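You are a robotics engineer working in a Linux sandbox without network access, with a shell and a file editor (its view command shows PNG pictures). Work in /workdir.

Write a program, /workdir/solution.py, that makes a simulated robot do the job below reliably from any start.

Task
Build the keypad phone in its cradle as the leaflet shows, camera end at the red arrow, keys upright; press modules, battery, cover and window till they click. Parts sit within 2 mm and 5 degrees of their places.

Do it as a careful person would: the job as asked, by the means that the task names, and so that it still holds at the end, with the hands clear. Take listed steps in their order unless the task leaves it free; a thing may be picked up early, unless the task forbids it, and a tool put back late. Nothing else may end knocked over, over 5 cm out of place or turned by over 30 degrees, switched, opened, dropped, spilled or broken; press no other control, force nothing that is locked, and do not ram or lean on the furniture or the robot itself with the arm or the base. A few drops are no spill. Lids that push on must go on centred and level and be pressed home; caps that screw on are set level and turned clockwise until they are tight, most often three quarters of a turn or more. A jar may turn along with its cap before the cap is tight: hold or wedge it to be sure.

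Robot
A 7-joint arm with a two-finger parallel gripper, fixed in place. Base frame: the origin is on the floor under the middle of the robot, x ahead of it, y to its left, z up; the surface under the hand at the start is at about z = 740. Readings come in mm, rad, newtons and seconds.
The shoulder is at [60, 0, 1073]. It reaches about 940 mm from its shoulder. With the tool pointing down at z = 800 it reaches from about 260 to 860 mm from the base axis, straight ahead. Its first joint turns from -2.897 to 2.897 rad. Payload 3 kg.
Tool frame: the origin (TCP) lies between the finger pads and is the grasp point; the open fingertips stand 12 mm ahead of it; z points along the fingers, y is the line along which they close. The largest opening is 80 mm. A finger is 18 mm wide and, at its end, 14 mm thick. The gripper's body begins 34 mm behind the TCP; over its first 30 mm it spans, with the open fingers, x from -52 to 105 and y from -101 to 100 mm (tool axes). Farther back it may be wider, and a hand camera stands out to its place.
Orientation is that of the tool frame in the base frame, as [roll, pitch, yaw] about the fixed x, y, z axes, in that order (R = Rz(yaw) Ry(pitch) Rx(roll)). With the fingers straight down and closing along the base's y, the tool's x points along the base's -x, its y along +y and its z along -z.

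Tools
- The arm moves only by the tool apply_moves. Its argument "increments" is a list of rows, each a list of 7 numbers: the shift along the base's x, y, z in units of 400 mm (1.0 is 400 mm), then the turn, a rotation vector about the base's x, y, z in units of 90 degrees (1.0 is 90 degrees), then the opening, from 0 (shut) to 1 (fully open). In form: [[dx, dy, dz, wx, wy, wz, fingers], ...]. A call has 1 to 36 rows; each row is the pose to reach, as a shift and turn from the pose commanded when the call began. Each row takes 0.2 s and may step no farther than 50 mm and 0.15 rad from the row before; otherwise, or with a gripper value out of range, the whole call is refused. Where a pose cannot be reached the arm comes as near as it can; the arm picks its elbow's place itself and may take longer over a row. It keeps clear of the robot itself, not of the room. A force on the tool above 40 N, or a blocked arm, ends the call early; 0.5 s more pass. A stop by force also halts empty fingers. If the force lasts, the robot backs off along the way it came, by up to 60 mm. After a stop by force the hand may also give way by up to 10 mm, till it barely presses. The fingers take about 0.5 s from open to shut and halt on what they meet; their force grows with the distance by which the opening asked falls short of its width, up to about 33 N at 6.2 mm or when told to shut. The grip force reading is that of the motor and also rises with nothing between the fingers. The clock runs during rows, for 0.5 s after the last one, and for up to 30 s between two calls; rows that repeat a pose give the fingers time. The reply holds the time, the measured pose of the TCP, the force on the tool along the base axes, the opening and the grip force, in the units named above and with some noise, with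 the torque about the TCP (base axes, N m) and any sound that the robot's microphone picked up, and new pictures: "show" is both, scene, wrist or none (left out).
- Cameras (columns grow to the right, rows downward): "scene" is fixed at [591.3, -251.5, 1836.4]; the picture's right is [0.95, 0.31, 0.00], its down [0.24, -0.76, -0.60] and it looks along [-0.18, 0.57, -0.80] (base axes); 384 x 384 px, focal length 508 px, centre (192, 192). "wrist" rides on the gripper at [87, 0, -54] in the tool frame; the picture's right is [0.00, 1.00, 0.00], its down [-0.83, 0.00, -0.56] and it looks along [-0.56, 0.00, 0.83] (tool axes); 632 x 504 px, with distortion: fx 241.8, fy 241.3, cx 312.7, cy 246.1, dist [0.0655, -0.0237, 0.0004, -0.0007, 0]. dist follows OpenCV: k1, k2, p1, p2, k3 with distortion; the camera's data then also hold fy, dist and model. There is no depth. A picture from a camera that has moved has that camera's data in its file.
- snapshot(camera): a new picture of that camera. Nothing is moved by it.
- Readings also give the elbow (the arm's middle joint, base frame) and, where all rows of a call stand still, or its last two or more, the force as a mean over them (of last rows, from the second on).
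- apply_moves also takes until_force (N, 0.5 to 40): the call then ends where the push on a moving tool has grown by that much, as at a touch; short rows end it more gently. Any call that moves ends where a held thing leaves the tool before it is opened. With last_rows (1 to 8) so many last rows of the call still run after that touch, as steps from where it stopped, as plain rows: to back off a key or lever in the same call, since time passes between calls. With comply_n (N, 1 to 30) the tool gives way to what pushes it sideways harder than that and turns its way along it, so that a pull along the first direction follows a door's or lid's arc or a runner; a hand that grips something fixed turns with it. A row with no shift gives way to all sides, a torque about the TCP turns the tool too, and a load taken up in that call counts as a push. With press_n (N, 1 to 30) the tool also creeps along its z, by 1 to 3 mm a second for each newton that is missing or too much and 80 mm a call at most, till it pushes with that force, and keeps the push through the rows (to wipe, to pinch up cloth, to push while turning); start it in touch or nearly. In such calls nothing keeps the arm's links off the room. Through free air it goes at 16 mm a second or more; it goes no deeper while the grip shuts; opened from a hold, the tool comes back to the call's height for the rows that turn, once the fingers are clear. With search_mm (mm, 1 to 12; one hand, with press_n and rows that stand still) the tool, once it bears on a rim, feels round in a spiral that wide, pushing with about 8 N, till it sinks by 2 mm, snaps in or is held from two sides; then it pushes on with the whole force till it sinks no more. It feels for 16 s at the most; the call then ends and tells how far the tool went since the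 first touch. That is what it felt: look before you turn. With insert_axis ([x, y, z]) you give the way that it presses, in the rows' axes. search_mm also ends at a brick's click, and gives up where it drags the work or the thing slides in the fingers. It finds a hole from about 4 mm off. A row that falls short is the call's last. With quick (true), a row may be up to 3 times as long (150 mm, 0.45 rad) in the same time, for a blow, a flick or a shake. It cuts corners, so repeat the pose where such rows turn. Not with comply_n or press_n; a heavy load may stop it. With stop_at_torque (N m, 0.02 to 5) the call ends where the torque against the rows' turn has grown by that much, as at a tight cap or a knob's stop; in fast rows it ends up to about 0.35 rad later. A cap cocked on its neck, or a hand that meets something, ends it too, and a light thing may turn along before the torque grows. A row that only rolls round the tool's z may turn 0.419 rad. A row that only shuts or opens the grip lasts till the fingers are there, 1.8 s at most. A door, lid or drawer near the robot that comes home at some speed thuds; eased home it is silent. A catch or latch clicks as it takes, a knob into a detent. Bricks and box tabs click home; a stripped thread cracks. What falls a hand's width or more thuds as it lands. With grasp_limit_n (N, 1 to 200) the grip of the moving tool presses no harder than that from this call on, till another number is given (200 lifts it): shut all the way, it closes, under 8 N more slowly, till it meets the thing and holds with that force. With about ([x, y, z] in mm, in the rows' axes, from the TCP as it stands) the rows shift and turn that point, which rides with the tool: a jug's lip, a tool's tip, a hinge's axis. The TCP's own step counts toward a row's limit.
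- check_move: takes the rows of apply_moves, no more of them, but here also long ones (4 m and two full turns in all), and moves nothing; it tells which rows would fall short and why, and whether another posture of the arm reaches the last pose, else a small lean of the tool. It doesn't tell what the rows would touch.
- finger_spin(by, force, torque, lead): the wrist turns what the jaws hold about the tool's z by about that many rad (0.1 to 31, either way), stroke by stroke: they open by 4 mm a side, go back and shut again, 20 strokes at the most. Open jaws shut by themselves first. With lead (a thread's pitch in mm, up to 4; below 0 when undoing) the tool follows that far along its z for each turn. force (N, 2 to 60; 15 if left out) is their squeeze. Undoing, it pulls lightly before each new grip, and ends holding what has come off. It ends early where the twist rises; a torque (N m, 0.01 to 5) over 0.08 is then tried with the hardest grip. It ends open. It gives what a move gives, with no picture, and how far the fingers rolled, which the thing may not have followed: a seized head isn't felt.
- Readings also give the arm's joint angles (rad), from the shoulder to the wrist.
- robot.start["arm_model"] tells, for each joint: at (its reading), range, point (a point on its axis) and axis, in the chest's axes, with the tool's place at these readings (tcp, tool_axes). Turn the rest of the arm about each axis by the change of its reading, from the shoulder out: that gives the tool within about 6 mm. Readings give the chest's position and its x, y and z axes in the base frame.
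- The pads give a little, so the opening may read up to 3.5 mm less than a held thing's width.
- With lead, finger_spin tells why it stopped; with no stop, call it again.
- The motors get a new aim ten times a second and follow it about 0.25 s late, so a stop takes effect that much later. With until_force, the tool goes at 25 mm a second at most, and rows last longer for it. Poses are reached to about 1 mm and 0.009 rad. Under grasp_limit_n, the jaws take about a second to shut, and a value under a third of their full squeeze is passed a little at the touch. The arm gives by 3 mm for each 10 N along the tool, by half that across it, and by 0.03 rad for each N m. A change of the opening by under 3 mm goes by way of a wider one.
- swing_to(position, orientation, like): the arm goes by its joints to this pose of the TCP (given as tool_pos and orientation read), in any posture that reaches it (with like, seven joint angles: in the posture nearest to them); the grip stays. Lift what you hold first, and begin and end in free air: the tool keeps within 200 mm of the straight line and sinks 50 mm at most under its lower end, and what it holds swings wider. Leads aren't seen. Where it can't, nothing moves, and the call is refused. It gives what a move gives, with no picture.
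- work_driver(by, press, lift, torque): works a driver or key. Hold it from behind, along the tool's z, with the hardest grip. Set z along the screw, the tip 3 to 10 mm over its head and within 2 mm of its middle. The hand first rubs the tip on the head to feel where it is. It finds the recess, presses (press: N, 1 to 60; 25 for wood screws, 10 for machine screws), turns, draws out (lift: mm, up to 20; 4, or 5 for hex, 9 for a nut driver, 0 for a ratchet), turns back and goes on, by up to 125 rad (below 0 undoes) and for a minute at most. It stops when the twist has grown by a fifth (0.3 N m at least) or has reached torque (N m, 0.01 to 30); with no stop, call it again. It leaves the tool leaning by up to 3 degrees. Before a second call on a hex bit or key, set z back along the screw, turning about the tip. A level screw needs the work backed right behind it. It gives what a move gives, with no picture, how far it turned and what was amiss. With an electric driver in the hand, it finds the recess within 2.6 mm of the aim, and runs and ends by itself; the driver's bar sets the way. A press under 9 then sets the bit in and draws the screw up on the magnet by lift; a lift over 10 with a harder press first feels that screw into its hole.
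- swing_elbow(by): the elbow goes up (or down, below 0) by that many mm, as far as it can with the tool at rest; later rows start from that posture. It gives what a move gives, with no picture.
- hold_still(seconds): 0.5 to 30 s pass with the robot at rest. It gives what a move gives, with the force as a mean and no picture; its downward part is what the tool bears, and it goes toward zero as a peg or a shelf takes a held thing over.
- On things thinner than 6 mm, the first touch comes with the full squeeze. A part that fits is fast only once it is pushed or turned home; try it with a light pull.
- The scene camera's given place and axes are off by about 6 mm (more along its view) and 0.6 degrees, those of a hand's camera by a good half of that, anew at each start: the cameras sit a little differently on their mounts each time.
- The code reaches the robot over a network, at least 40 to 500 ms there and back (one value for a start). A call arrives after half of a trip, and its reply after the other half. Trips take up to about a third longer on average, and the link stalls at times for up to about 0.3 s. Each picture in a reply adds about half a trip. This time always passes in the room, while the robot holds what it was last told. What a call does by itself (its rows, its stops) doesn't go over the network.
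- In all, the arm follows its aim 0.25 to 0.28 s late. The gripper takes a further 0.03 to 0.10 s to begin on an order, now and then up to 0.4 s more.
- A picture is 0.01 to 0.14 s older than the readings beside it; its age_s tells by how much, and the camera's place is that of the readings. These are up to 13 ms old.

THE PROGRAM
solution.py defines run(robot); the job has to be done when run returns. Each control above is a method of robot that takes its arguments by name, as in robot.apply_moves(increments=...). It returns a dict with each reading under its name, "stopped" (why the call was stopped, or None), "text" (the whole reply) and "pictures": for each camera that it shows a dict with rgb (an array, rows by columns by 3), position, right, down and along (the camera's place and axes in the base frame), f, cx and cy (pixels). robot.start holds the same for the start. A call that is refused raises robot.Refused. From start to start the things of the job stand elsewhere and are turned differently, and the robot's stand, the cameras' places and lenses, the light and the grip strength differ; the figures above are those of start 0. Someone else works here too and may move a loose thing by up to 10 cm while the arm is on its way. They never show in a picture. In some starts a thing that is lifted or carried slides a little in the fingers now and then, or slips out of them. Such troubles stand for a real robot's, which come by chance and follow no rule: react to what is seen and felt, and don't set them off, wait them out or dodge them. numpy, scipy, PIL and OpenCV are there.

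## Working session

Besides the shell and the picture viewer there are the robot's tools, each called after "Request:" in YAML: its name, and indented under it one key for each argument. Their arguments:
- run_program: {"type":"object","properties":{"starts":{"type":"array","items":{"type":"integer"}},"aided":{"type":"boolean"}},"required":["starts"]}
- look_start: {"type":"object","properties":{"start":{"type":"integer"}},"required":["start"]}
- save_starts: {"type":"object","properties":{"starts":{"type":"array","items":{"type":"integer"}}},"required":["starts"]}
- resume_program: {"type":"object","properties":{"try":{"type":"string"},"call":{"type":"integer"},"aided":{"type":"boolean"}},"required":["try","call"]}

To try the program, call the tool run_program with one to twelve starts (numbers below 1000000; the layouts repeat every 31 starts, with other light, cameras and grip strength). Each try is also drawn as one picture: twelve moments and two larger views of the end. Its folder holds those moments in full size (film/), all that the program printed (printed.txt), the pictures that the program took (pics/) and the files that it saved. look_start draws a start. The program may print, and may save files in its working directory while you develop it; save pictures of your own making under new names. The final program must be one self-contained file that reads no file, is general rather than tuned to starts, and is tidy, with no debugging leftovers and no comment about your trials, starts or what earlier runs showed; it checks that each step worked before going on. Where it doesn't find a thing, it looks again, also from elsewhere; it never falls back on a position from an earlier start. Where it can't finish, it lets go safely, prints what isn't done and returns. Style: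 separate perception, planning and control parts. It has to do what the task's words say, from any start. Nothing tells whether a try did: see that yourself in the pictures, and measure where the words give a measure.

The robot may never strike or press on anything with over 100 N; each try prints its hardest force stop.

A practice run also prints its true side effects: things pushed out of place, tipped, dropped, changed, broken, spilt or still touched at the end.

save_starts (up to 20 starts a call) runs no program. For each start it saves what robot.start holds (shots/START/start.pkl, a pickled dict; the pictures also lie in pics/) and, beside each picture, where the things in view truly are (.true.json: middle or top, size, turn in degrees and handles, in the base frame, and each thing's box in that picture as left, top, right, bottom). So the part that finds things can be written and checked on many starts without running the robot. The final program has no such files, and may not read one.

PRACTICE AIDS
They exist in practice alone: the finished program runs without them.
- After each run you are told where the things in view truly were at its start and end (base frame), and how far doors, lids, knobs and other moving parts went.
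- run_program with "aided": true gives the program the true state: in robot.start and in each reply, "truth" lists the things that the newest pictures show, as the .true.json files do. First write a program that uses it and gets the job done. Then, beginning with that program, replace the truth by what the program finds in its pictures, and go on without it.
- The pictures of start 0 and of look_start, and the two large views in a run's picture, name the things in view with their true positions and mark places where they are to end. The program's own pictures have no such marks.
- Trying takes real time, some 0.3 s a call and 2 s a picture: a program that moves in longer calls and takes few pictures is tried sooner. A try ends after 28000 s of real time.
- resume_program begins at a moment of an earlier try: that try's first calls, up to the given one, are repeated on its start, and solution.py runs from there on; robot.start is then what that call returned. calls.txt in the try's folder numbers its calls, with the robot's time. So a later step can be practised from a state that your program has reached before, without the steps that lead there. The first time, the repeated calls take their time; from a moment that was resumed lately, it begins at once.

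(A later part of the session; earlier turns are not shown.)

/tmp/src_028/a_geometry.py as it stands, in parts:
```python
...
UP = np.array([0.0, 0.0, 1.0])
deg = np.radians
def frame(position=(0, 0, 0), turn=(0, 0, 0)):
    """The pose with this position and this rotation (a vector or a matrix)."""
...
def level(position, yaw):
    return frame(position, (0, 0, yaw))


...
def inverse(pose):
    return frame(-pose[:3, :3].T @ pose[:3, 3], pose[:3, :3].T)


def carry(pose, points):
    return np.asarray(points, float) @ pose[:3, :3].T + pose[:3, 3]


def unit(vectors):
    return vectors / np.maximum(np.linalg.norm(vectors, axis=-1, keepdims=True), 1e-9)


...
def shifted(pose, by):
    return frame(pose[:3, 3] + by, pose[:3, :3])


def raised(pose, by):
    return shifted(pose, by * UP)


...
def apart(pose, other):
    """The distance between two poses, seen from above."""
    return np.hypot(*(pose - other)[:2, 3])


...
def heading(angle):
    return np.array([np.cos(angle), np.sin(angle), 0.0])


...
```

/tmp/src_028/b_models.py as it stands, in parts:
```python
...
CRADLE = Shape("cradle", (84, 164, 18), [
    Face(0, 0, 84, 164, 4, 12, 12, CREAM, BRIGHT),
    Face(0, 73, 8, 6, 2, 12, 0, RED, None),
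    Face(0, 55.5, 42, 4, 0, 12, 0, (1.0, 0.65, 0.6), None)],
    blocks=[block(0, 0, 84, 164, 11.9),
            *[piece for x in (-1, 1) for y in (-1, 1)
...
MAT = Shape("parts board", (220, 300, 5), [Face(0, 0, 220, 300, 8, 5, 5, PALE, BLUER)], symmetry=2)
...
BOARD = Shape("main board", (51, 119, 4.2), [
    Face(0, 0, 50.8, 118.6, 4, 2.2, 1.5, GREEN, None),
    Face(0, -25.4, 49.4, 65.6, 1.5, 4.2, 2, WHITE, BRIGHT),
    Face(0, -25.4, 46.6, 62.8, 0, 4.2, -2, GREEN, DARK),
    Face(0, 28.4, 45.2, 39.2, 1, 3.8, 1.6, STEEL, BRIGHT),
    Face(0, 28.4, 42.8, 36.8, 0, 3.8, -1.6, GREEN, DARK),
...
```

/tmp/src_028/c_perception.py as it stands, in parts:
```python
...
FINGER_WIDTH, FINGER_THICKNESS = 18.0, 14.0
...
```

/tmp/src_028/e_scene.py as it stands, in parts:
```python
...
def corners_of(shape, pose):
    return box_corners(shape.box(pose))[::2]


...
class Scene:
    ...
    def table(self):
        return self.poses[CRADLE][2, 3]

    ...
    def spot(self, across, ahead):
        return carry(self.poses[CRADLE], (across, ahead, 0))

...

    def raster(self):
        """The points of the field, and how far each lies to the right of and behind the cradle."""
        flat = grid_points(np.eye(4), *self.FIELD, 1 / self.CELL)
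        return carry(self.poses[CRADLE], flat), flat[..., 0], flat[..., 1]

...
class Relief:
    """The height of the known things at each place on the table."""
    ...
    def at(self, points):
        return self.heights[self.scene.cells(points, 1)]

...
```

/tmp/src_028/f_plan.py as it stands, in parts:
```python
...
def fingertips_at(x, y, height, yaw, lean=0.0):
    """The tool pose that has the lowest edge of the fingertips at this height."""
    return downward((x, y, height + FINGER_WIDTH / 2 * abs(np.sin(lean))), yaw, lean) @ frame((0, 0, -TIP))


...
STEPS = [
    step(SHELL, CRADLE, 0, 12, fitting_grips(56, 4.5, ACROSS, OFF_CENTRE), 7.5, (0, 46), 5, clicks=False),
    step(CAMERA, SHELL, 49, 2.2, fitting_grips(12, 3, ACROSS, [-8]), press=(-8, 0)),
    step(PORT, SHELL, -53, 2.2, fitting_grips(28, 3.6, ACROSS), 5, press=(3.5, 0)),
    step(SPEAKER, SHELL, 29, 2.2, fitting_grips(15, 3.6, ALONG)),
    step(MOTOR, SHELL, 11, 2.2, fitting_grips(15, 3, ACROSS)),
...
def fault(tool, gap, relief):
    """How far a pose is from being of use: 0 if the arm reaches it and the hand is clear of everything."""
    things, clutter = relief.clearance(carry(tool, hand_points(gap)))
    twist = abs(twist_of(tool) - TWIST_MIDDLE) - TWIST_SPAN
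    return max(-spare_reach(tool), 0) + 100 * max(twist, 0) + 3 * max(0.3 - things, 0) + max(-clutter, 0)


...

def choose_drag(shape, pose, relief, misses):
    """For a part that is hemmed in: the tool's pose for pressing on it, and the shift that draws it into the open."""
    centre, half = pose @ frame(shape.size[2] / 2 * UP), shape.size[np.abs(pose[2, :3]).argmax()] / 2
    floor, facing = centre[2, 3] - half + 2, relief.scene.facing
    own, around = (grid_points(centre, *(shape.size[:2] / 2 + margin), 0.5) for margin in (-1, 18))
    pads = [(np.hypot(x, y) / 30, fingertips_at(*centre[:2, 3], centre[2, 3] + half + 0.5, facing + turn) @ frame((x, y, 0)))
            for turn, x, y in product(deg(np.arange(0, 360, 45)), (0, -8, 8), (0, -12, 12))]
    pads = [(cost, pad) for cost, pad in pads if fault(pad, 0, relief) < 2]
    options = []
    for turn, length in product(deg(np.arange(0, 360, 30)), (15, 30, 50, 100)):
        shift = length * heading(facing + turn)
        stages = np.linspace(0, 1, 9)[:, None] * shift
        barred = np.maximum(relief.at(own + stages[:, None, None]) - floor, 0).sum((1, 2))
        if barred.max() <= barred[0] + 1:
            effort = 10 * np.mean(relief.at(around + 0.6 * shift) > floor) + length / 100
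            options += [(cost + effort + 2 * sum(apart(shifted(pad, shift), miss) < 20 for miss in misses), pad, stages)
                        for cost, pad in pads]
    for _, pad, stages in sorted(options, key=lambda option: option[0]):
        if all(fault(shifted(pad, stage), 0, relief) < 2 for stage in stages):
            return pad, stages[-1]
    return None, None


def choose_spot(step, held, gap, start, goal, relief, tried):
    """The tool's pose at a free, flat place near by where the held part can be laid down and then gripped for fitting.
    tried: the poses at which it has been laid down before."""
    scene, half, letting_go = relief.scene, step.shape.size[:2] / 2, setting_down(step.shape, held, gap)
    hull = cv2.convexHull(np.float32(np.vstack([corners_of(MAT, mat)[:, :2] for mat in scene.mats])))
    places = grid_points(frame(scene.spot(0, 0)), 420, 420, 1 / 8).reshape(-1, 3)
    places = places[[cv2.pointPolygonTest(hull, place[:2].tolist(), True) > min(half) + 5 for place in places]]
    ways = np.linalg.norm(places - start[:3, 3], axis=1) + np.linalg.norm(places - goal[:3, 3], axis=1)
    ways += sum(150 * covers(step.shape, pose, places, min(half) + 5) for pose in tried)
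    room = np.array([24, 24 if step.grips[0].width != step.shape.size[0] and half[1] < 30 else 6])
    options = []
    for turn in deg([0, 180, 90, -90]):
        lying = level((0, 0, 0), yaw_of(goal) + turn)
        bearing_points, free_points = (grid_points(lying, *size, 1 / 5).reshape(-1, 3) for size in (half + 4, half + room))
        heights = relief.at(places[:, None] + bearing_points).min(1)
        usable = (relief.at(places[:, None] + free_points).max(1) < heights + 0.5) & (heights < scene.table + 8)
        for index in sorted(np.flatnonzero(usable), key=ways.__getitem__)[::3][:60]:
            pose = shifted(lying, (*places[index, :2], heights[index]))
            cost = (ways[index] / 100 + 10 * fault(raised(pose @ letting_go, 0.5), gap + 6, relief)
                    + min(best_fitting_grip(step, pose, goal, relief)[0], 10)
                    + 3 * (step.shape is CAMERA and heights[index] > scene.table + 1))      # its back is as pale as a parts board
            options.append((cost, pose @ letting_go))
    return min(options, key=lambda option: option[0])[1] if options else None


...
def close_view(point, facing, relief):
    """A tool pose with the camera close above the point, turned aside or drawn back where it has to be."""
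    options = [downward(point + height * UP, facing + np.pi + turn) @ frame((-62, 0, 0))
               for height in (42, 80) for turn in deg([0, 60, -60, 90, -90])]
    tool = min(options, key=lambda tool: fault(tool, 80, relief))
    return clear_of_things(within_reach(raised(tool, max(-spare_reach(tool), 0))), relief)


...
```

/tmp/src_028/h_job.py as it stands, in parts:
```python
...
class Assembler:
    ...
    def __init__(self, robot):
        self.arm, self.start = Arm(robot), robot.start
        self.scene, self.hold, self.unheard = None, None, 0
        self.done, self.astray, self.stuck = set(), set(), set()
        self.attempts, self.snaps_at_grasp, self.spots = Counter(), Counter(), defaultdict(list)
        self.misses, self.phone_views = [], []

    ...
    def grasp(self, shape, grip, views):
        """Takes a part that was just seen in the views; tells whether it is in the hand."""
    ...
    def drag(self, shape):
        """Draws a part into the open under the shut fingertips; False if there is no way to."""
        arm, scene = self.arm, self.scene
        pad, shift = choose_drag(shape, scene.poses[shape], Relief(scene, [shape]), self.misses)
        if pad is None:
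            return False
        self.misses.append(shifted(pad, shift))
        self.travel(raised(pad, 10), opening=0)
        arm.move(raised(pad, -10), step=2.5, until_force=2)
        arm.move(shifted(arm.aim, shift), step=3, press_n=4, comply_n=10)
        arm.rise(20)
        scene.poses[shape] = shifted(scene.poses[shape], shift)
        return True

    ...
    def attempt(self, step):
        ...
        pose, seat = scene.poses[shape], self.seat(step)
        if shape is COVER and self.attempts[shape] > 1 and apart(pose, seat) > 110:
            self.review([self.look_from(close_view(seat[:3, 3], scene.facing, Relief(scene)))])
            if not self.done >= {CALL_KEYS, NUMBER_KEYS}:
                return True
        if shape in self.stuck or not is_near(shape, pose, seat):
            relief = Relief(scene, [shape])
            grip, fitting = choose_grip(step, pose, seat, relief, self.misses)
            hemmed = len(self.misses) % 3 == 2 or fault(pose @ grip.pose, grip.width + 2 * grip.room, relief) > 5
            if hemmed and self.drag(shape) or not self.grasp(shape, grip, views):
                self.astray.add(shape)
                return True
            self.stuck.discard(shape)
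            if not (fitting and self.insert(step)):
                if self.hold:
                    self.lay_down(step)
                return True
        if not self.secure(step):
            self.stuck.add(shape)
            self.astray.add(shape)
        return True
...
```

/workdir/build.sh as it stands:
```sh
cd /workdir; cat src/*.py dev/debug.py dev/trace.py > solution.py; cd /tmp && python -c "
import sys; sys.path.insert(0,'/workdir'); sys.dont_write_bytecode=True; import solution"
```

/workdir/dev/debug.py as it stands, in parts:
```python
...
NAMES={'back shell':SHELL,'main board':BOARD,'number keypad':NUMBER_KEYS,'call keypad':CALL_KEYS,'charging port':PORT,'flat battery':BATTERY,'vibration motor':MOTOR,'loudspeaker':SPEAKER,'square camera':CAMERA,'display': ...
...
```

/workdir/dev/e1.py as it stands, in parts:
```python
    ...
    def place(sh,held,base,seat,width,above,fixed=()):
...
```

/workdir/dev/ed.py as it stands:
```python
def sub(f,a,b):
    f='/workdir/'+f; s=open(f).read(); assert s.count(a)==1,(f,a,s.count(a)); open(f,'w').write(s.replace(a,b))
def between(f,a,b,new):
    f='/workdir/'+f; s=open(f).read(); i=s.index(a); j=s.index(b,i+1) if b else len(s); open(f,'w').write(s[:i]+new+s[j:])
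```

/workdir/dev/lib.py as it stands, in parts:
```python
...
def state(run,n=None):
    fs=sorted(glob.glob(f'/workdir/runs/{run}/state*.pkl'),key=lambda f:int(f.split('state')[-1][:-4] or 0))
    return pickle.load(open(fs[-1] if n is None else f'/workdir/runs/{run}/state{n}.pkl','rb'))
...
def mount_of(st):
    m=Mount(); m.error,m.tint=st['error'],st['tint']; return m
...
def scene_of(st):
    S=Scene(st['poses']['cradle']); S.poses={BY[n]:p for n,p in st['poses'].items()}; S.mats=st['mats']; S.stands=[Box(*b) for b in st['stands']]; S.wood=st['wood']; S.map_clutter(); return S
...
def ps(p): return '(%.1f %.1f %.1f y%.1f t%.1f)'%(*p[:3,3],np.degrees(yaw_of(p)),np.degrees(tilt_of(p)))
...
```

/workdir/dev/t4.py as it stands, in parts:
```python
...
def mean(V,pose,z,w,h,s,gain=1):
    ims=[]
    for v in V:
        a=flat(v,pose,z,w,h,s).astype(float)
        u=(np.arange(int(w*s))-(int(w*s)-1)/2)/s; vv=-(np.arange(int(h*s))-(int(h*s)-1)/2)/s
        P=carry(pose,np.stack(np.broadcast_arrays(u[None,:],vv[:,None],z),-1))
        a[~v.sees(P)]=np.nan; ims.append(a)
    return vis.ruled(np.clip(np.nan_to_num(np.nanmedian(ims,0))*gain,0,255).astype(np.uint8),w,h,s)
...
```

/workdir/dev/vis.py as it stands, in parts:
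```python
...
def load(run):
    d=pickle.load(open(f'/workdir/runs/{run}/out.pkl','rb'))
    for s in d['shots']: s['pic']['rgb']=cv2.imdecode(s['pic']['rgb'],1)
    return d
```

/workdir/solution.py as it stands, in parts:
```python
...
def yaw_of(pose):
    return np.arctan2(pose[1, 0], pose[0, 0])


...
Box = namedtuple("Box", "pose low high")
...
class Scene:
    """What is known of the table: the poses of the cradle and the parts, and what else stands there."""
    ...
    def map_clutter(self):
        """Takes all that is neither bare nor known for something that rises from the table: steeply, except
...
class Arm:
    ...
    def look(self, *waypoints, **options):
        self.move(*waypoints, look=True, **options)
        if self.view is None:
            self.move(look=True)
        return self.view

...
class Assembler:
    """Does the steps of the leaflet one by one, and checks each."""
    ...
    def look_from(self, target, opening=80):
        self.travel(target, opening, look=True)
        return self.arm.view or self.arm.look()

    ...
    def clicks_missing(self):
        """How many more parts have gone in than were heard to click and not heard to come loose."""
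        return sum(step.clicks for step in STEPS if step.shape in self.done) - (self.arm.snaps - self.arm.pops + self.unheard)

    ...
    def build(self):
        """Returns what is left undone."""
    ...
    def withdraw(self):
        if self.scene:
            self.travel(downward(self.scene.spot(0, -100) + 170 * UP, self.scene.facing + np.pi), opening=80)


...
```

View /workdir/view/a.png

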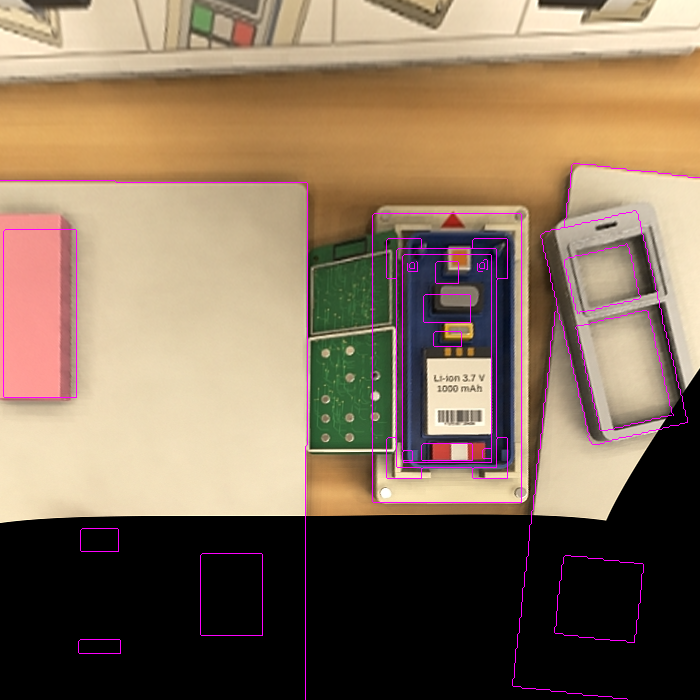

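```bash
cd /workdir/dev; export OMP_NUM_THREADS=1 OPENBLAS_NUM_THREADS=1; cat > p1.py <<'E'
from ed import *
between('src/f_plan.py','def choose_drag','def choose_spot','''def choose_drag(shape, pose, relief, tried):
    """For a part that is hemmed in: the tool's pose for pressing on it, and the shift that draws it into the open.
    tried: the poses from which it has been drawn before, and the shifts."""
    scene, centre = relief.scene, carry(pose, shape.size[2] / 2 * UP)
    axes = [np.linspace(0.5 - size / 2, size / 2 - 0.5, int(np.sqrt(3 * size))) for size in shape.size]
    own = centre + np.stack(np.meshgrid(*axes), -1).reshape(-1, 3) @ pose[:3, :3].T
    around = own[::5, None] + [18 * heading(turn) for turn in deg(np.arange(0, 360, 45))]
    futile = [unit(shift) for start, shift in tried if apart(start, pose) < 6]
    pads = []
    for turn, x, y in product(deg(np.arange(0, 360, 45)), (0, -8, 8), (0, -12, 12)):
        pad = fingertips_at(*centre[:2], 0, scene.facing + turn) @ frame((x, y, 0))
        touched = (np.abs(carry(inverse(pad), own)[:, :2]) < (FINGER_WIDTH / 2, FINGER_THICKNESS)).all(1)
        pad = raised(pad, own[touched, 2].max(initial=centre[2]) + 1)
        if fault(pad, 0, relief) < 2:
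            pads.append((np.hypot(x, y) / 30, pad))
    options = []
    for turn, length in product(deg(np.arange(0, 360, 30)), (15, 30, 50, 100, 150)):
        way = heading(scene.facing + turn)
        stages = np.linspace(0, length, 11)[:, None] * way
        barred = np.maximum(relief.at(own + stages[:, None]) - own[:, 2] - 1.5, 0).sum(1)
        if barred.max() <= barred[0] + 1 and scene.inset([centre + stages[-1]]) > min(scene.inset([centre]), 25):
            effort = 10 * np.mean(relief.at(around + 0.8 * stages[-1]) > own[:, 2].min() + 1.5) + length / 100
            effort += 3 * sum(max(way @ other, 0) ** 2 for other in futile)
            options += [(cost + effort, pad, stages) for cost, pad in pads]
    for _, pad, stages in sorted(options, key=lambda option: option[0]):
        if all(fault(shifted(pad, stage), 0, relief) < 2 for stage in stages):
            return pad, stages[-1]
    return None, None


''')
sub('src/f_plan.py','''    hull = cv2.convexHull(np.float32(np.vstack([corners_of(MAT, mat)[:, :2] for mat in scene.mats])))
''','')
sub('src/f_plan.py','''    places = places[[cv2.pointPolygonTest(hull, place[:2].tolist(), True) > min(half) + 5 for place in places]]
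''','''    places = places[scene.inset(places) > min(half) + 5]
''')
sub('src/e_scene.py','''    def raster(self):''','''    def inset(self, points):
        """How far each point lies inside the area that the parts boards span, which is sure to be on the table."""
        hull = cv2.convexHull(np.float32(np.vstack([corners_of(MAT, mat)[:, :2] for mat in self.mats])))
        return np.array([cv2.pointPolygonTest(hull, point[:2].tolist(), True) for point in points])

    def raster(self):''')
sub('src/h_job.py','''Relief(scene, [shape]), self.misses)
        if pad is None:
            return False
        self.misses.append(shifted(pad, shift))
''','''Relief(scene, [shape]), self.drags[shape])
        if pad is None:
            return False
        self.misses.append(pad)
        self.drags[shape].append((scene.poses[shape], shift))
''')
sub('src/h_job.py','''        self.attempts, self.snaps_at_grasp, self.spots = Counter(), Counter(), defaultdict(list)
''','''        self.attempts, self.snaps_at_grasp = Counter(), Counter()
        self.spots, self.drags = defaultdict(list), defaultdict(list)
''')
E
python p1.py; cat > v3.py <<'E'
from lib import *
import time
st=state('030_start73',193); m=mount_of(st); S=scene_of(st); del S.poses[BOARD]
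p=pickle.load(open('/tmp/b73.pkl','rb')); R=Relief(S); tried=[]
for k in range(5):
    t=time.time(); pad,sh=choose_drag(BOARD,p,R,tried); tried.append((p,sh)); print(ps(pad),sh@S.poses[CRADLE][:3,:3],time.time()-t)
for y in (-100,-150):
  for x in (-56,):
    p=S.poses[CRADLE]@level((x,y,0),0); tried=[]
    for k in range(3):
        pad,sh=choose_drag(BOARD,p,R,tried); tried.append((p,sh)); print(y,pad is not None and (ps(pad),sh@S.poses[CRADLE][:3,:3]))
        if pad is None: break
print(S.inset([S.spot(0,-y) for y in (100,150,200)]))
E
python v3.py
```

```text
(487.6 636.9 769.7 y45.0 t180.0) [  -0. -150.    0.] 0.028756141662597656
(487.6 636.9 769.7 y45.0 t180.0) [ 0. 15. -0.] 0.03135085105895996
(487.6 636.9 769.7 y45.0 t180.0) [  -0. -150.    0.] 0.027918100357055664
(487.6 636.9 769.7 y45.0 t180.0) [ 0. 15. -0.] 0.03156328201293945
(487.6 636.9 769.7 y45.0 t180.0) [  -0. -150.    0.] 0.02797102928161621
-100 ('(413.7 562.8 756.6 y45.0 t180.0)', array([ -7.5 , -12.99,   0.  ]))
-100 ('(413.7 562.8 756.6 y45.0 t180.0)', array([-15.,  -0.,  -0.]))
-100 ('(413.7 562.8 756.6 y45.0 t180.0)', array([-25. ,  43.3,  -0. ]))
-150 ('(378.3 527.5 756.6 y45.0 t180.0)', array([ 25.98, -15.  ,   0.  ]))
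-150 ('(378.3 527.5 756.6 y45.0 t180.0)', array([12.99,  7.5 , -0.  ]))
-150 ('(378.3 527.5 756.6 y45.0 t180.0)', array([ -0., -15.,   0.]))
[106.06  56.08   6.09]
```

```bash
cd /workdir/dev; export OMP_NUM_THREADS=1 OPENBLAS_NUM_THREADS=1; cat > p2.py <<'E'
from ed import *
sub('src/f_plan.py','''    for turn, length in product(deg(np.arange(0, 360, 30)), (15, 30, 50, 100, 150)):
        way = heading(scene.facing + turn)
        stages = np.linspace(0, length, 11)[:, None] * way
        barred = np.maximum(relief.at(own + stages[:, None]) - own[:, 2] - 1.5, 0).sum(1)
        if barred.max() <= barred[0] + 1 and scene.inset([centre + stages[-1]]) > min(scene.inset([centre]), 25):
            effort = 10 * np.mean(relief.at(around + 0.8 * stages[-1]) > own[:, 2].min() + 1.5) + length / 100
            effort += 3 * sum(max(way @ other, 0) ** 2 for other in futile)
''','''    for guide, turn, length in product([scene.poses[CRADLE], *scene.mats], deg(np.arange(0, 360, 30)), (15, 30, 50, 100, 150)):
        way = heading(yaw_of(guide) + turn)
        stages = np.linspace(0, length, 11)[:, None] * way
        sunk = np.mean(relief.at(own + stages[:, None]) > own[:, 2] + 1.5, 1)
        barred, (inset, end_inset) = sunk.max() - sunk[0], scene.inset(centre + stages[[0, -1]])
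        if barred < 0.04 and end_inset > min(inset, 25):
            effort = 10 * np.mean(relief.at(around + 0.8 * stages[-1]) > own[:, 2].min() + 1.5) + length / 100
            effort += 50 * barred + 3 * sum(max(way @ other, 0) ** 2 for other in futile)
''')
E
python p2.py; python v3.py; cat > resume.py <<'E'

# development only: goes on from a saved state
def _run(r):
    st=pickle.load(open('/workdir/runs/%s/state%d.pkl'%RESUME[:2],'rb')); BY={s.name:s for s in [CRADLE,*NAMES.values()]}
    A=Assembler(r); A.arm.mount.error,A.arm.mount.tint=st['error'],st['tint']
    S=A.scene=Scene(st['poses']['cradle']); S.poses={BY[n]:p for n,p in st['poses'].items()}; S.mats=st['mats']; S.stands=[Box(*b) for b in st['stands']]; S.wood=st['wood']; S.map_clutter()
    A.done={s.shape for s in STEPS[:RESUME[2]]}; A.unheard=A.clicks_missing(); sh=STEPS[RESUME[2]].shape
    S.poses[sh]=level((*RESUME[3],S.table),0); A.astray.add(sh); del STEPS[RESUME[2]+1+RESUME[4]:]
    A.survey=lambda:True; A.arm.look(); A.phone_views=[A.look_from(close_view(S.spot(0,0)+20*UP,S.facing,Relief(S)))]
    left=A.build(); A.withdraw(); print('Not done: '+', '.join(left) if left else 'Done.')
E
cd ..; sh build.sh; echo "RESUME=('030_start73',193,6,(488,636),0)" >> solution.py; cat dev/resume.py >> solution.py
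```

```text
(487.6 636.9 769.7 y45.0 t180.0) [  -0. -150.    0.] 0.06802511215209961
(487.6 636.9 769.7 y45.0 t180.0) [ 1.7 14.9 -0. ] 0.06787633895874023
(487.6 636.9 769.7 y45.0 t180.0) [  -0. -150.    0.] 0.0690603256225586
(487.6 636.9 769.7 y45.0 t180.0) [ 1.7 14.9 -0. ] 0.06798243522644043
(487.6 636.9 769.7 y45.0 t180.0) [  -0. -150.    0.] 0.06704568862915039
-100 ('(413.7 562.8 756.6 y45.0 t180.0)', array([ 25. , -43.3,   0. ]))
-100 ('(413.7 562.8 756.6 y135.0 t180.0)', array([ 1.7, 14.9, -0. ]))
-100 ('(413.7 562.8 756.6 y45.0 t180.0)', array([ 24.89, -43.36,   0.  ]))
-150 ('(378.3 527.5 756.6 y45.0 t180.0)', array([ 25.98, -15.  ,   0.  ]))
-150 ('(378.3 527.5 756.6 y45.0 t180.0)', array([ 8.92, 12.06, -0.  ]))
-150 ('(378.3 527.5 756.6 y45.0 t180.0)', array([ -1.7, -14.9,   0. ]))
[106.06  56.08   6.09]
```

Request:
resume_program:
  try: "029_start73"
  call: 226
  aided: true

```text
start 73: the program ran to its end; ended at 755 s after 79 calls; force stops 0; side effects: none; picture: runs/031_start73/film.png
truly, at the start (base frame, mm): back shell middle [454.0, 699.0, 751.0], turned -45.0 degrees; main board middle [377.0, 777.0, 756.0], turned -45.0 degrees; number keypad middle [488.0, 435.0, 758.0], turned -51.0 degrees; call keypad middle [547.0, 361.0, 758.0], turned -51.0 degrees; charging port middle [267.0, 618.0, 756.0], turned -45.0 degrees; flat battery middle [341.0, 586.0, 757.0], turned -45.0 degrees; vibration motor middle [217.0, 668.0, 756.0], turned -45.0 degrees; loudspeaker middle [309.0, 661.0, 756.0], turned -45.0 degrees; square camera middle [260.0, 710.0, 756.0], turned -45.0 degrees; display middle [600.0, 423.0, 757.0], turned -51.0 degrees; earpiece middle [640.0, 372.0, 757.0], turned -51.0 degrees; front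 cover middle [603.0, 539.0, 750.0], turned -32.0 degrees; screen window middle [691.0, 469.0, 755.0], turned -51.0 degrees
truly, at the end (base frame, mm): back shell middle [523.0, 594.0, 758.0], turned -45.0 degrees; main board middle [524.0, 594.0, 761.0], turned -45.0 degrees; number keypad middle [488.0, 435.0, 758.0], turned -51.0 degrees; call keypad middle [547.0, 361.0, 758.0], turned -51.0 degrees; display middle [600.0, 423.0, 757.0], turned -51.0 degrees; earpiece middle [640.0, 372.0, 757.0], turned -51.0 degrees; front cover middle [603.0, 539.0, 750.0], turned -32.0 degrees; screen window middle [691.0, 469.0, 755.0], turned -51.0 degrees; parts board middle [604.0, 442.0, 747.0], turned -51.0 degrees; parts board middle [353.0, 693.0, 747.0], turned -45.0 degrees; leaflet middle [660.0, 830.0, 873.0], turned -43.0 degrees
Done.
```

```bash
cd /workdir; cat runs/031_start73/log.txt | cut -c1-200
```

```text
7/7 examine main board (444.7 686.0 748.9 y-45.0 t0.0) 4v -> (445.1 689.6 744.6 y-44.7 t0.1) m0.89 r0.89 T[444.0, 690.0] y-45.0 t0 z[745.0, 749.0]
7/7 track_down (445.1 689.6 744.9 y-44.7 t0.0)
7/7 choose_grip at(0 -5 2.6) yaw-90 lean0 room3.0 True w49 cost0.0 fault0.0
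11/9 grasp True (445.0 689.6 744.9 y-44.7 t0.0) gap48.6 m0.80 [-0.18 -0.57 -0.48 | -1.2 0.0 1.1] free m1.00 [-0.02 0.17 0.16 | 1.7 -1.5 0.1]
   #12 stopped in row 8: the held thing left the tool; the commanded pose is now the measured one
14/10 bring FAILED hold=False tool (496.3 621.9 817.8 y-135.1 t179.7)
14/10 attempt again
16/12 identify none
21/17 examine main board (489.6 636.2 748.9 y-45.0 t0.0) 4v -> (491.1 636.7 749.6 y-44.9 t22.2) m0.90 r0.90 T[490.0, 637.0] y-45.0 t22 z[740.0, 763.0]
21/17 track_down (491.1 636.7 749.6 y-44.9 t22.2)
21/17 choose_grip at(0 -5 2.6) yaw-90 lean0 room1.5 False w49 cost0.8 fault28.1
21/17 choose_drag (491.1 636.7 749.6 y-44.9 t22.2) (490.5 637.2 770.3 y45.0 t180.0) [-106.   -106.13    0.  ]
   #23 stopped in row 6: the force on the tool changed by as much as was asked; the commanded pose now lies on the row's line, as far along as the tool got
26/17 drag True tool (384.1 530.8 778.7 y44.9 t179.9)
26/17 attempt again
31/22 examine main board (421.7 570.5 748.9 y-45.0 t0.0) 4v -> (422.2 570.1 749.3 y-45.8 t21.6) m0.87 r0.87 T[421.0, 571.0] y-46.0 t22 z[740.0, 762.0]
31/22 track_down (422.2 570.1 749.3 y-45.8 t21.6)
31/22 choose_grip at(0 -35 2.6) yaw-90 lean0 room1.5 False w49 cost1.4 fault27.8
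31/22 choose_drag (422.2 570.1 749.3 y-45.8 t21.6) (421.7 570.6 769.9 y45.0 t180.0) [-36.59 -93.06   0.  ]
   #33 stopped in row 7: the force on the tool changed by as much as was asked; the commanded pose now lies on the row's line, as far along as the tool got
35/22 drag True tool (384.7 476.3 775.6 y44.9 t179.9)
35/22 attempt again
40/27 examine main board (398.9 510.9 756.9 y-30.5 t28.0) 4v -> (401.0 512.1 739.9 y-38.9 t0.1) m0.93 r0.93 T[400.0, 512.0] y-39.0 t0 z[740.0, 744.0]
40/27 track_down (401.0 512.1 739.9 y-38.9 t0.0)
40/27 choose_grip at(0 -5 2.6) yaw-90 lean0 room3.0 True w49 cost0.0 fault0.0
40/27 choose_drag (401.0 512.1 739.9 y-38.9 t0.0) (401.0 512.1 756.6 y45.0 t180.0) [-11.73  -9.35   0.  ]
   #42 stopped in row 7: the force on the tool changed by as much as was asked; the commanded pose now lies on the row's line, as far along as the tool got
44/27 drag True tool (389.8 502.0 774.1 y45.0 t179.9)
44/27 attempt again
49/32 examine main board (395.9 509.4 748.9 y-33.8 t0.0) 4v -> (395.1 508.7 739.9 y-38.7 t0.1) m0.82 r0.82 T[394.0, 509.0] y-39.0 t0 z[740.0, 744.0]
49/32 track_down (395.1 508.7 739.9 y-38.7 t0.0)
49/32 choose_grip at(0 -5 2.6) yaw-90 lean0 room3.0 True w49 cost0.0 fault0.0
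55/34 grasp True (395.1 508.8 739.9 y-38.7 t0.0) gap48.5 m0.99 [-0.22 -0.12 0.41 | 0.8 0.0 -0.6] free m1.00 [-0.00 0.00 -0.17 | 1.3 -1.4 -0.1]
56/35 slid_pose 0.00 [0.00 0.00 0.00 | -0.0 -0.0 0.0]
   base shell m0.83 moved 0.45 -0.14 -1.1
73/35 bear_down  f4.1/3 z+0.77 side -0.2 -0.6
   #76 stopped in row 3: the held thing left the tool; the commanded pose is now the measured one
   base shell m0.82 moved -0.09 0.63 -0.1
78/37 inspect [0.13 0.16 -0.07 | -1.4 3.3 2.8] m0.97 lift0.09 T[524.0, 594.0] y-45.0 t0 z[760.0, 763.0]
78/37 attempt main board True t=751 cpu=21
```

```bash
cd /workdir/dev; nproc; free -g | head -2; export OMP_NUM_THREADS=1 OPENBLAS_NUM_THREADS=1; cat > p3.py <<'E'
from ed import *
sub('src/h_job.py','''        self.scene, self.hold, self.unheard = None, None, 0
''','''        self.scene, self.hold, self.unheard, self.fumbles = None, None, 0, 0
''')
sub('src/h_job.py','''            hemmed = len(self.misses) % 3 == 2 or fault(pose @ grip.pose, grip.width + 2 * grip.room, relief) > 5
            if hemmed and self.drag(shape) or not self.grasp(shape, grip, views):
                self.astray.add(shape)
                return True
''','''            hemmed = self.fumbles >= 2 or fault(pose @ grip.pose, grip.width + 2 * grip.room, relief) > 5
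            dragged = hemmed and self.drag(shape)
            fumbled = not dragged and not self.grasp(shape, grip, views)
            self.fumbles = self.fumbles + 1 if fumbled else 0
            if dragged or fumbled:
                self.astray.add(shape)
                return True
''')
E
python p3.py; cat u1.py u2.py u5.py u7.py; python u1.py | grep -i earp
```

```text
2
               total        used        free      shared  buff/cache   available
Mem:               3           0           3           0           0           3
from lib import *
E=[e for e in exams('02[67]_*') if e['shape'].small]
for i,e in enumerate(E):
    if e['true']: print(i,e['run'][-7:],e['n'],e['shape'].name[-7:],e['nv'],'T',e['T'],'got',e['got'],'m',e['match'],'r',e['rating'])
print(len(E))
from lib import *
E=[e for e in exams('02[67]_*') if e['shape'].small]
rows=[]
for i in map(int,sys.argv[1:]):
    e=E[i]; c=np.r_[e['T'][:2],e['T'][4:6].mean()]
    r=[crop(v,c,20,170) for v in e['views']()]
    cv2.putText(r[0],str(i),(2,14),0,.5,(255,0,255),1); rows+=r
save('a',grid(rows,8))
from lib import *
import time
part=int(sys.argv[1]); P.update(eval('dict(%s)'%sys.argv[2])); pat=sys.argv[3] if len(sys.argv)>3 else '02[67]_*'
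C={}
for f in glob.glob('/tmp/u3_*.pkl'): C.update(pickle.load(open(f,'rb')))
E=[e for e in exams(pat) if e['shape'].small]
for i,e in enumerate(E):
    c=C.get((e['run'],e['n']))
    if i%2!=part or not c or c['match']>.8 or e['nv']<3 or i in (69,72,77,80,85,43,46,119): continue
    sh=e['shape']; V=e['views'](); S=scene_of(state(e['run'],e['sn'])); S.poses.pop(sh,None); R=Relief(S); b=tumbled(sh,[c['p']]+c['closer'][:5],V,R)
    low=box_corners(sh.box(b.pose))[:,2].min()-R.beneath(sh,b.pose).min(); ctr=carry(b.pose,sh.size[2]/2*UP)
    print(i,'TRUE t%3.0f'%e['T'][3] if e['true'] else 'false',sh.name[-7:],'m%.2f flat%.2f lean%.2f'%(c['match'],*b.info[:2]),'t%.0f/%.0f'%(np.degrees(tilt_of(b.info[2])),np.degrees(tilt_of(b.info[3]))),'low%.1f'%low,
      'err %.1f %.1f %.1f'%tuple(ctr-np.r_[e['T'][:2],e['T'][4:6].mean()]) if e['true'] else '',flush=True)
from lib import *
C={}
for f in glob.glob('/tmp/u3_*.pkl'): C.update(pickle.load(open(f,'rb')))
E=[e for e in exams('02[67]_*') if e['shape'].small]; ims=[]
for i in map(int,sys.argv[1:]):
    e=E[i]; c=C[e['run'],e['n']]; sh=e['shape']; V=e['views']()
    S=scene_of(state(e['run'],e['sn'])); S.poses.pop(sh,None); R=Relief(S); b=tumbled(sh,[c['p']]+c['closer'][:5],V,R)
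    pose=b.info[2]@frame(sh.size[2]/2*UP); patches,edges,corners=skin(sh); ctr=pose[:3,3]
    for v in V:
        r=max(sh.size)*.7; N=300; im=crop(v,ctr,r,N); s=N/2/(r*v.focal[0]/np.linalg.norm(v.camera[:3,3]-ctr)); q0=v.project(ctr); pic_=blurred(v,ctr,.21)/v.white
        ray=unit(carry(inverse(pose),v.camera[:3,3])); t=''
        for pts,nr,col in patches:
            px=v.project(carry(pose,pts)); L=likeness(colours_at(pic_,px[None]),col,nr)[0]; w=np.maximum(nr@ray-.15,0)
            for q,l in zip(px[w>0],L[w>0]): cv2.circle(im,tuple(((q-q0)*s+N/2).astype(int).tolist()),2,(int(255*(1-l)),int(255*l),255*(col is not patches[0][2])),-1)
            t+=' %.2f'%(w@L/(w.sum()+1e-9))
        on=np.sum(corners*ray>0,-1)==1
        for q in v.project(carry(pose,edges[on])): cv2.circle(im,tuple(((q-q0)*s+N/2).astype(int).tolist()),1,(0,255,255),-1)
        cv2.putText(im,'%d'%i+t,(2,14),0,.5,(255,0,255),1); ims.append(im)
save('a',grid(ims,4))
```

```bash
cd /workdir/dev; export OMP_NUM_THREADS=1 OPENBLAS_NUM_THREADS=1; sed -i "s/02\[67\]_\*/02[678]_*/" u1.py u2.py u7.py; python u1.py > /tmp/u1.txt; grep -i "rpiece" /tmp/u1.txt; cat u3.py; grep -E "earpiece|grasp|choose_|bear_down|STRESS|NOTF" ../runs/028_start17/log.txt | awk -F/ '$1>=470 && $1<=660' | cut -c1-190
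```

```text
52 start11 495 arpiece 4 T [668. 400.  46.  90. 745. 751.] got [670.7 399.3 748.4  45.6  89.5] m 0.0 r 0.74
53 start11 518 arpiece 4 T [669. 416.  46.   0. 745. 750.] got [668.  418.2 749.6  46.1 130.3] m 0.0 r 0.58
54 start11 534 arpiece 4 T [532. 475.  16.   0. 745. 750.] got [533.  474.1 749.6  15.1 136.1] m 0.0 r 0.52
56 start11 554 arpiece 4 T [541. 470.  34.   0. 745. 750.] got [541.3 471.2 745.5  33.5   4.6] m 0.84 r 0.52
150 start17 498 arpiece 4 T [426. 492.  -4.  90. 745. 751.] got [426.8 491.5 751.1  -3.8 180. ] m 0.0 r 0.73
151 start17 521 arpiece 4 T [ 363.  479. -135.   90.  745.  751.] got [363.2 478.3 751.1  46.2 180. ] m 0.0 r 0.73
152 start17 537 arpiece 4 T [377. 461.  51.  90. 745. 751.] got [377.6 461.1 751.2  50.1 180. ] m 0.0 r 0.73
153 start17 553 arpiece 4 T [376. 411. -54. 180. 745. 750.] got [376.5 410.5 750.9 126.3 180. ] m 0.0 r 0.79
154 start17 586 arpiece 4 T [253. 503.  57. 180. 740. 745.] got [253.7 502.7 745.6  56.6 180. ] m 0.0 r 0.77
155 start17 611 arpiece 4 T [234. 607.  46.  90. 745. 751.] got [234.6 607.1 751.2  46.6 180. ] m 0.0 r 0.74
156 start17 639 arpiece 4 T [239. 636.  45.  90. 745. 751.] got [239.7 635.7 751.1  46.1 180. ] m 0.0 r 0.74
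162 start18 430 arpiece 4 T [597. 526. -44.  67. 761. 769.] got [595.4 526.7 767.8 135.9 180. ] m 0.0 r 0.67
163 start18 434 arpiece 4 T [597. 526. -44.  67. 761. 769.] got [595.6 526.4 768.1 138.8 180. ] m 0.0 r 0.62
165 start18 500 arpiece 4 T [596. 526. -45.  90. 761. 767.] got [595.4 526.6 766.8 135.  180. ] m 0.0 r 0.78
173 start18 553 arpiece 4 T [536. 570. -85.   0. 740. 745.] got [535.2 570.8 739.1  95.2   1.1] m 0.86 r 0.86
# cache: views, starting guesses, edge-based result for every small-part exam
from lib import *
import time
E=[e for e in exams(sys.argv[1]) if e['shape'].small]
part=int(sys.argv[2]); out={}
for i,e in enumerate(E):
    if i%2!=part: continue
    sh=e['shape']; V=e['views'](); S=scene_of(state(e['run'],e['sn'])); S.poses.pop(sh,None); R=Relief(S)
    p=level(e['start'][:3],deg(e['start'][3]))
    centre=np.r_[p[:2,3],max(np.median(R.beneath(sh,p)),S.table+8)]
    closer=[pose for _,pose in sorted(guesses(V[0],sh,centre,18),key=lambda g:-g[0])]
    t=time.time(); b=pinpoint(sh,[p]+closer,V); t=time.time()-t
    s=solidity(V,sh,p[:3,3],.7)(b.pose[None])[0]
    out[e['run'],e['n']]=dict(p=p,closer=closer,up=b.pose,match=b.match)
    print(i,'TRUE t%3.0f'%e['T'][3] if e['true'] else '         ',sh.name[-7:],len(V),'m%.2f s%.2f'%(b.match,s),ps(b.pose),'| r%.2f t%.0f'%(e['rating'],e['got'][4]),'%.1fs'%t,flush=True)
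pickle.dump(out,open('/tmp/u3_%s_%d.pkl'%(sys.argv[3],part),'wb'))
473/151 bear_down  f2.5/2 z+0.96 side -0.4 0.0
476/151 bear_down  f4.3/5 z-0.04 side 0.9 -1.1
480/154 recognise earpiece (465.0 335.5 753.5 y-52.8 t0.0) -> (465.0 335.8 754.1 y-57.3 t0.0) m1.00 T[464.0, 336.0] y-57.0 t0 z[754.0, 759.0]
480/154 choose_grip at(0 0 3.0) yaw-0 lean0 room3.0 True w6 cost0.0 fault0.0
488/156 grasp True (465.2 335.9 754.1 y-57.1 t0.0) gap5.1 m0.42 [0.01 -0.06 -0.12 | -0.0 2.7 -0.1] free m0.75 [-1.05 0.00 0.02 | 0.2 5.8 -0.4]
498/163 examine earpiece (426.8 492.1 749.1 y0.0 t0.0) 4v -> (426.8 491.5 751.1 y-3.8 t180.0) m0.00 r0.73 T[426.0, 492.0] y-4.0 t90 z[745.0, 751.0]
498/163 choose_grip at(8 -0 -19.9) yaw-180 lean170 room1.5 False w6 cost27.3 fault0.0
503/165 grasp True (426.8 491.5 751.1 y-3.8 t180.0) gap4.5 m0.00 [0.15 -0.00 0.36 | 0.0 0.8 -0.0] free m0.00 [0.00 0.00 0.00 | -0.0 -0.0 0.0]
503/165 choose_spot (356.0 471.4 758.1 y45.0 t180.0)
512/165 bear_down  f2.0/2 z+4.94 side -0.2 -0.2
516/166 recognise earpiece (362.7 477.5 753.5 y-135.2 t170.3) -> None T[363.0, 479.0] y-135.0 t90 z[745.0, 751.0]
521/171 examine earpiece (364.0 478.7 749.1 y45.0 t0.0) 4v -> (363.2 478.3 751.1 y46.2 t180.0) m0.00 r0.73 T[363.0, 479.0] y-135.0 t90 z[745.0, 751.0]
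521/171 choose_grip at(0 -3 -20.9) yaw-90 lean160 room3.0 False w16 cost20.0 fault0.0
527/173 grasp True (363.2 478.3 751.1 y46.2 t180.0) gap15.1 m0.00 [0.00 -0.20 -0.09 | 2.5 -0.0 0.0] free m0.00 [0.00 0.00 0.00 | -0.0 -0.0 0.0]
527/173 choose_spot (378.8 454.9 775.4 y135.0 t118.0)
528/173 bear_down  f7.9/2 z+11.61 side -1.1 -0.9
532/174 recognise earpiece (373.6 460.5 779.3 y45.3 t98.3) -> None T[377.0, 461.0] y51.0 t90 z[745.0, 751.0]
537/179 examine earpiece (377.3 460.5 749.1 y45.0 t0.0) 4v -> (377.6 461.1 751.2 y50.1 t180.0) m0.00 r0.73 T[377.0, 461.0] y51.0 t90 z[745.0, 751.0]
537/179 choose_grip at(0 -2 -20.7) yaw90 lean160 room3.0 False w16 cost19.5 fault0.0
541/181 grasp True (377.6 461.1 751.2 y50.1 t180.0) gap15.2 m0.00 [0.00 0.12 0.23 | 4.3 -0.0 -0.0] free m0.00 [0.00 0.00 0.00 | -0.0 0.0 0.0]
541/181 choose_spot (370.9 438.8 775.4 y-45.0 t118.0)
544/181 bear_down  f2.5/2 z+9.52 side 0.1 -0.6
548/182 recognise earpiece (377.0 433.7 782.3 y45.1 t98.4) -> None T[376.0, 411.0] y-54.0 t180 z[745.0, 750.0]
553/187 examine earpiece (377.0 411.2 749.1 y135.0 t0.0) 4v -> (376.5 410.5 750.9 y126.3 t180.0) m0.00 r0.79 T[376.0, 411.0] y-54.0 t180 z[745.0, 750.0]
553/187 choose_grip at(-0 2 -21.1) yaw-90 lean160 room3.0 False w16 cost19.5 fault0.0
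560/189 grasp True (376.5 410.5 750.9 y126.3 t180.0) gap15.0 m0.00 [-0.00 -0.09 0.09 | -1.7 -0.0 -0.0] free m0.00 [0.00 0.00 0.00 | 0.0 0.0 -0.0]
560/189 choose_spot (258.8 486.9 770.4 y-45.0 t118.0)
574/189 bear_down  f2.9/2 z+0.19 side 1.9 -0.9
581/192 recognise earpiece (264.9 479.8 768.3 y-135.0 t98.1) -> None T[253.0, 503.0] y57.0 t180 z[740.0, 745.0]
586/197 examine earpiece (254.9 502.3 749.1 y67.5 t0.0) 4v -> (253.7 502.7 745.6 y56.6 t180.0) m0.00 r0.77 T[253.0, 503.0] y57.0 t180 z[740.0, 745.0]
586/197 choose_grip at(0 -7 -20.8) yaw90 lean170 room1.5 False w16 cost23.0 fault0.0
592/199 grasp True (253.7 502.7 745.6 y56.6 t180.0) gap15.1 m0.00 [0.00 0.04 0.78 | 1.4 0.0 0.0] free m0.00 [0.00 0.00 0.00 | -0.0 -0.0 -0.0]
592/199 choose_spot (241.5 600.2 775.4 y-45.0 t118.0)
603/199 bear_down  f-0.1/2 z-0.08 side -0.2 0.1
606/200 recognise earpiece (249.5 591.6 775.0 y44.8 t108.1) -> None T[234.0, 607.0] y46.0 t90 z[745.0, 751.0]
611/205 examine earpiece (234.5 606.6 749.1 y45.0 t0.0) 4v -> (234.6 607.1 751.2 y46.6 t180.0) m0.00 r0.74 T[234.0, 607.0] y46.0 t90 z[745.0, 751.0]
611/205 choose_grip at(-0 -2 -19.8) yaw90 lean170 room3.0 False w16 cost20.3 fault0.0
618/207 grasp True (234.6 607.1 751.2 y46.6 t180.0) gap15.4 m0.00 [-0.00 -0.07 -0.45 | -4.7 0.0 -0.0] free m0.00 [0.00 0.00 0.00 | -0.0 0.0 0.0]
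618/207 choose_spot (260.0 613.7 775.4 y-45.0 t118.0)
631/207 bear_down  f-0.2/2 z-0.91 side -0.1 -0.2
634/208 recognise earpiece (266.0 608.2 770.6 y45.2 t107.8) -> None T[239.0, 636.0] y45.0 t90 z[745.0, 751.0]
639/213 examine earpiece (241.0 635.7 749.1 y45.0 t0.0) 4v -> (239.7 635.7 751.1 y46.1 t180.0) m0.00 r0.74 T[239.0, 636.0] y45.0 t90 z[745.0, 751.0]
639/213 choose_grip at(0 -2 -19.9) yaw90 lean170 room3.0 False w16 cost20.4 fault0.0
645/215 grasp True (239.7 635.7 751.1 y46.1 t180.0) gap14.8 m0.00 [-0.00 0.62 0.26 | 2.9 -0.0 -0.0] free m0.00 [0.00 0.00 0.00 | 0.0 0.0 -0.0]
645/215 choose_spot (275.3 630.3 775.4 y-45.0 t118.0)
657/215 bear_down  f-0.4/2 z-0.72 side 0.4 0.2
660/216 choose_grip at(0 -0 3.0) yaw-90 lean0 room3.0 True w42 cost0.0 fault0.0
```

```bash
cd /workdir/dev; export OMP_NUM_THREADS=1 OPENBLAS_NUM_THREADS=1; sed -i 's/crop(v,c,20,170)/crop(v,c,14,170)/' u2.py; python u2.py 52 150 151 152 153 154 155 156 162 165 53 56; (python u3.py '028_*' 0 c >/tmp/u3_0.txt & python u3.py '028_*' 1 c > /tmp/u3_1.txt; wait); ls /tmp/u3_*
```

```text
/tmp/u3_0.txt
/tmp/u3_1.txt
/tmp/u3_a_0.pkl
/tmp/u3_a_1.pklTraceback (most recent call last):
  File "/workdir/dev/u3.py", line 13, in <module>
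    s=solidity(V,sh,p[:3,3],.7)(b.pose[None])[0]
      ~~~~~~~~^^^^^^^^^^^^^^^^^
TypeError: solidity() missing 1 required positional argument: 'relief'
Traceback (most recent call last):
  File "/workdir/dev/u3.py", line 13, in <module>
    s=solidity(V,sh,p[:3,3],.7)(b.pose[None])[0]
      ~~~~~~~~^^^^^^^^^^^^^^^^^
TypeError: solidity() missing 1 required positional argument: 'relief'
```

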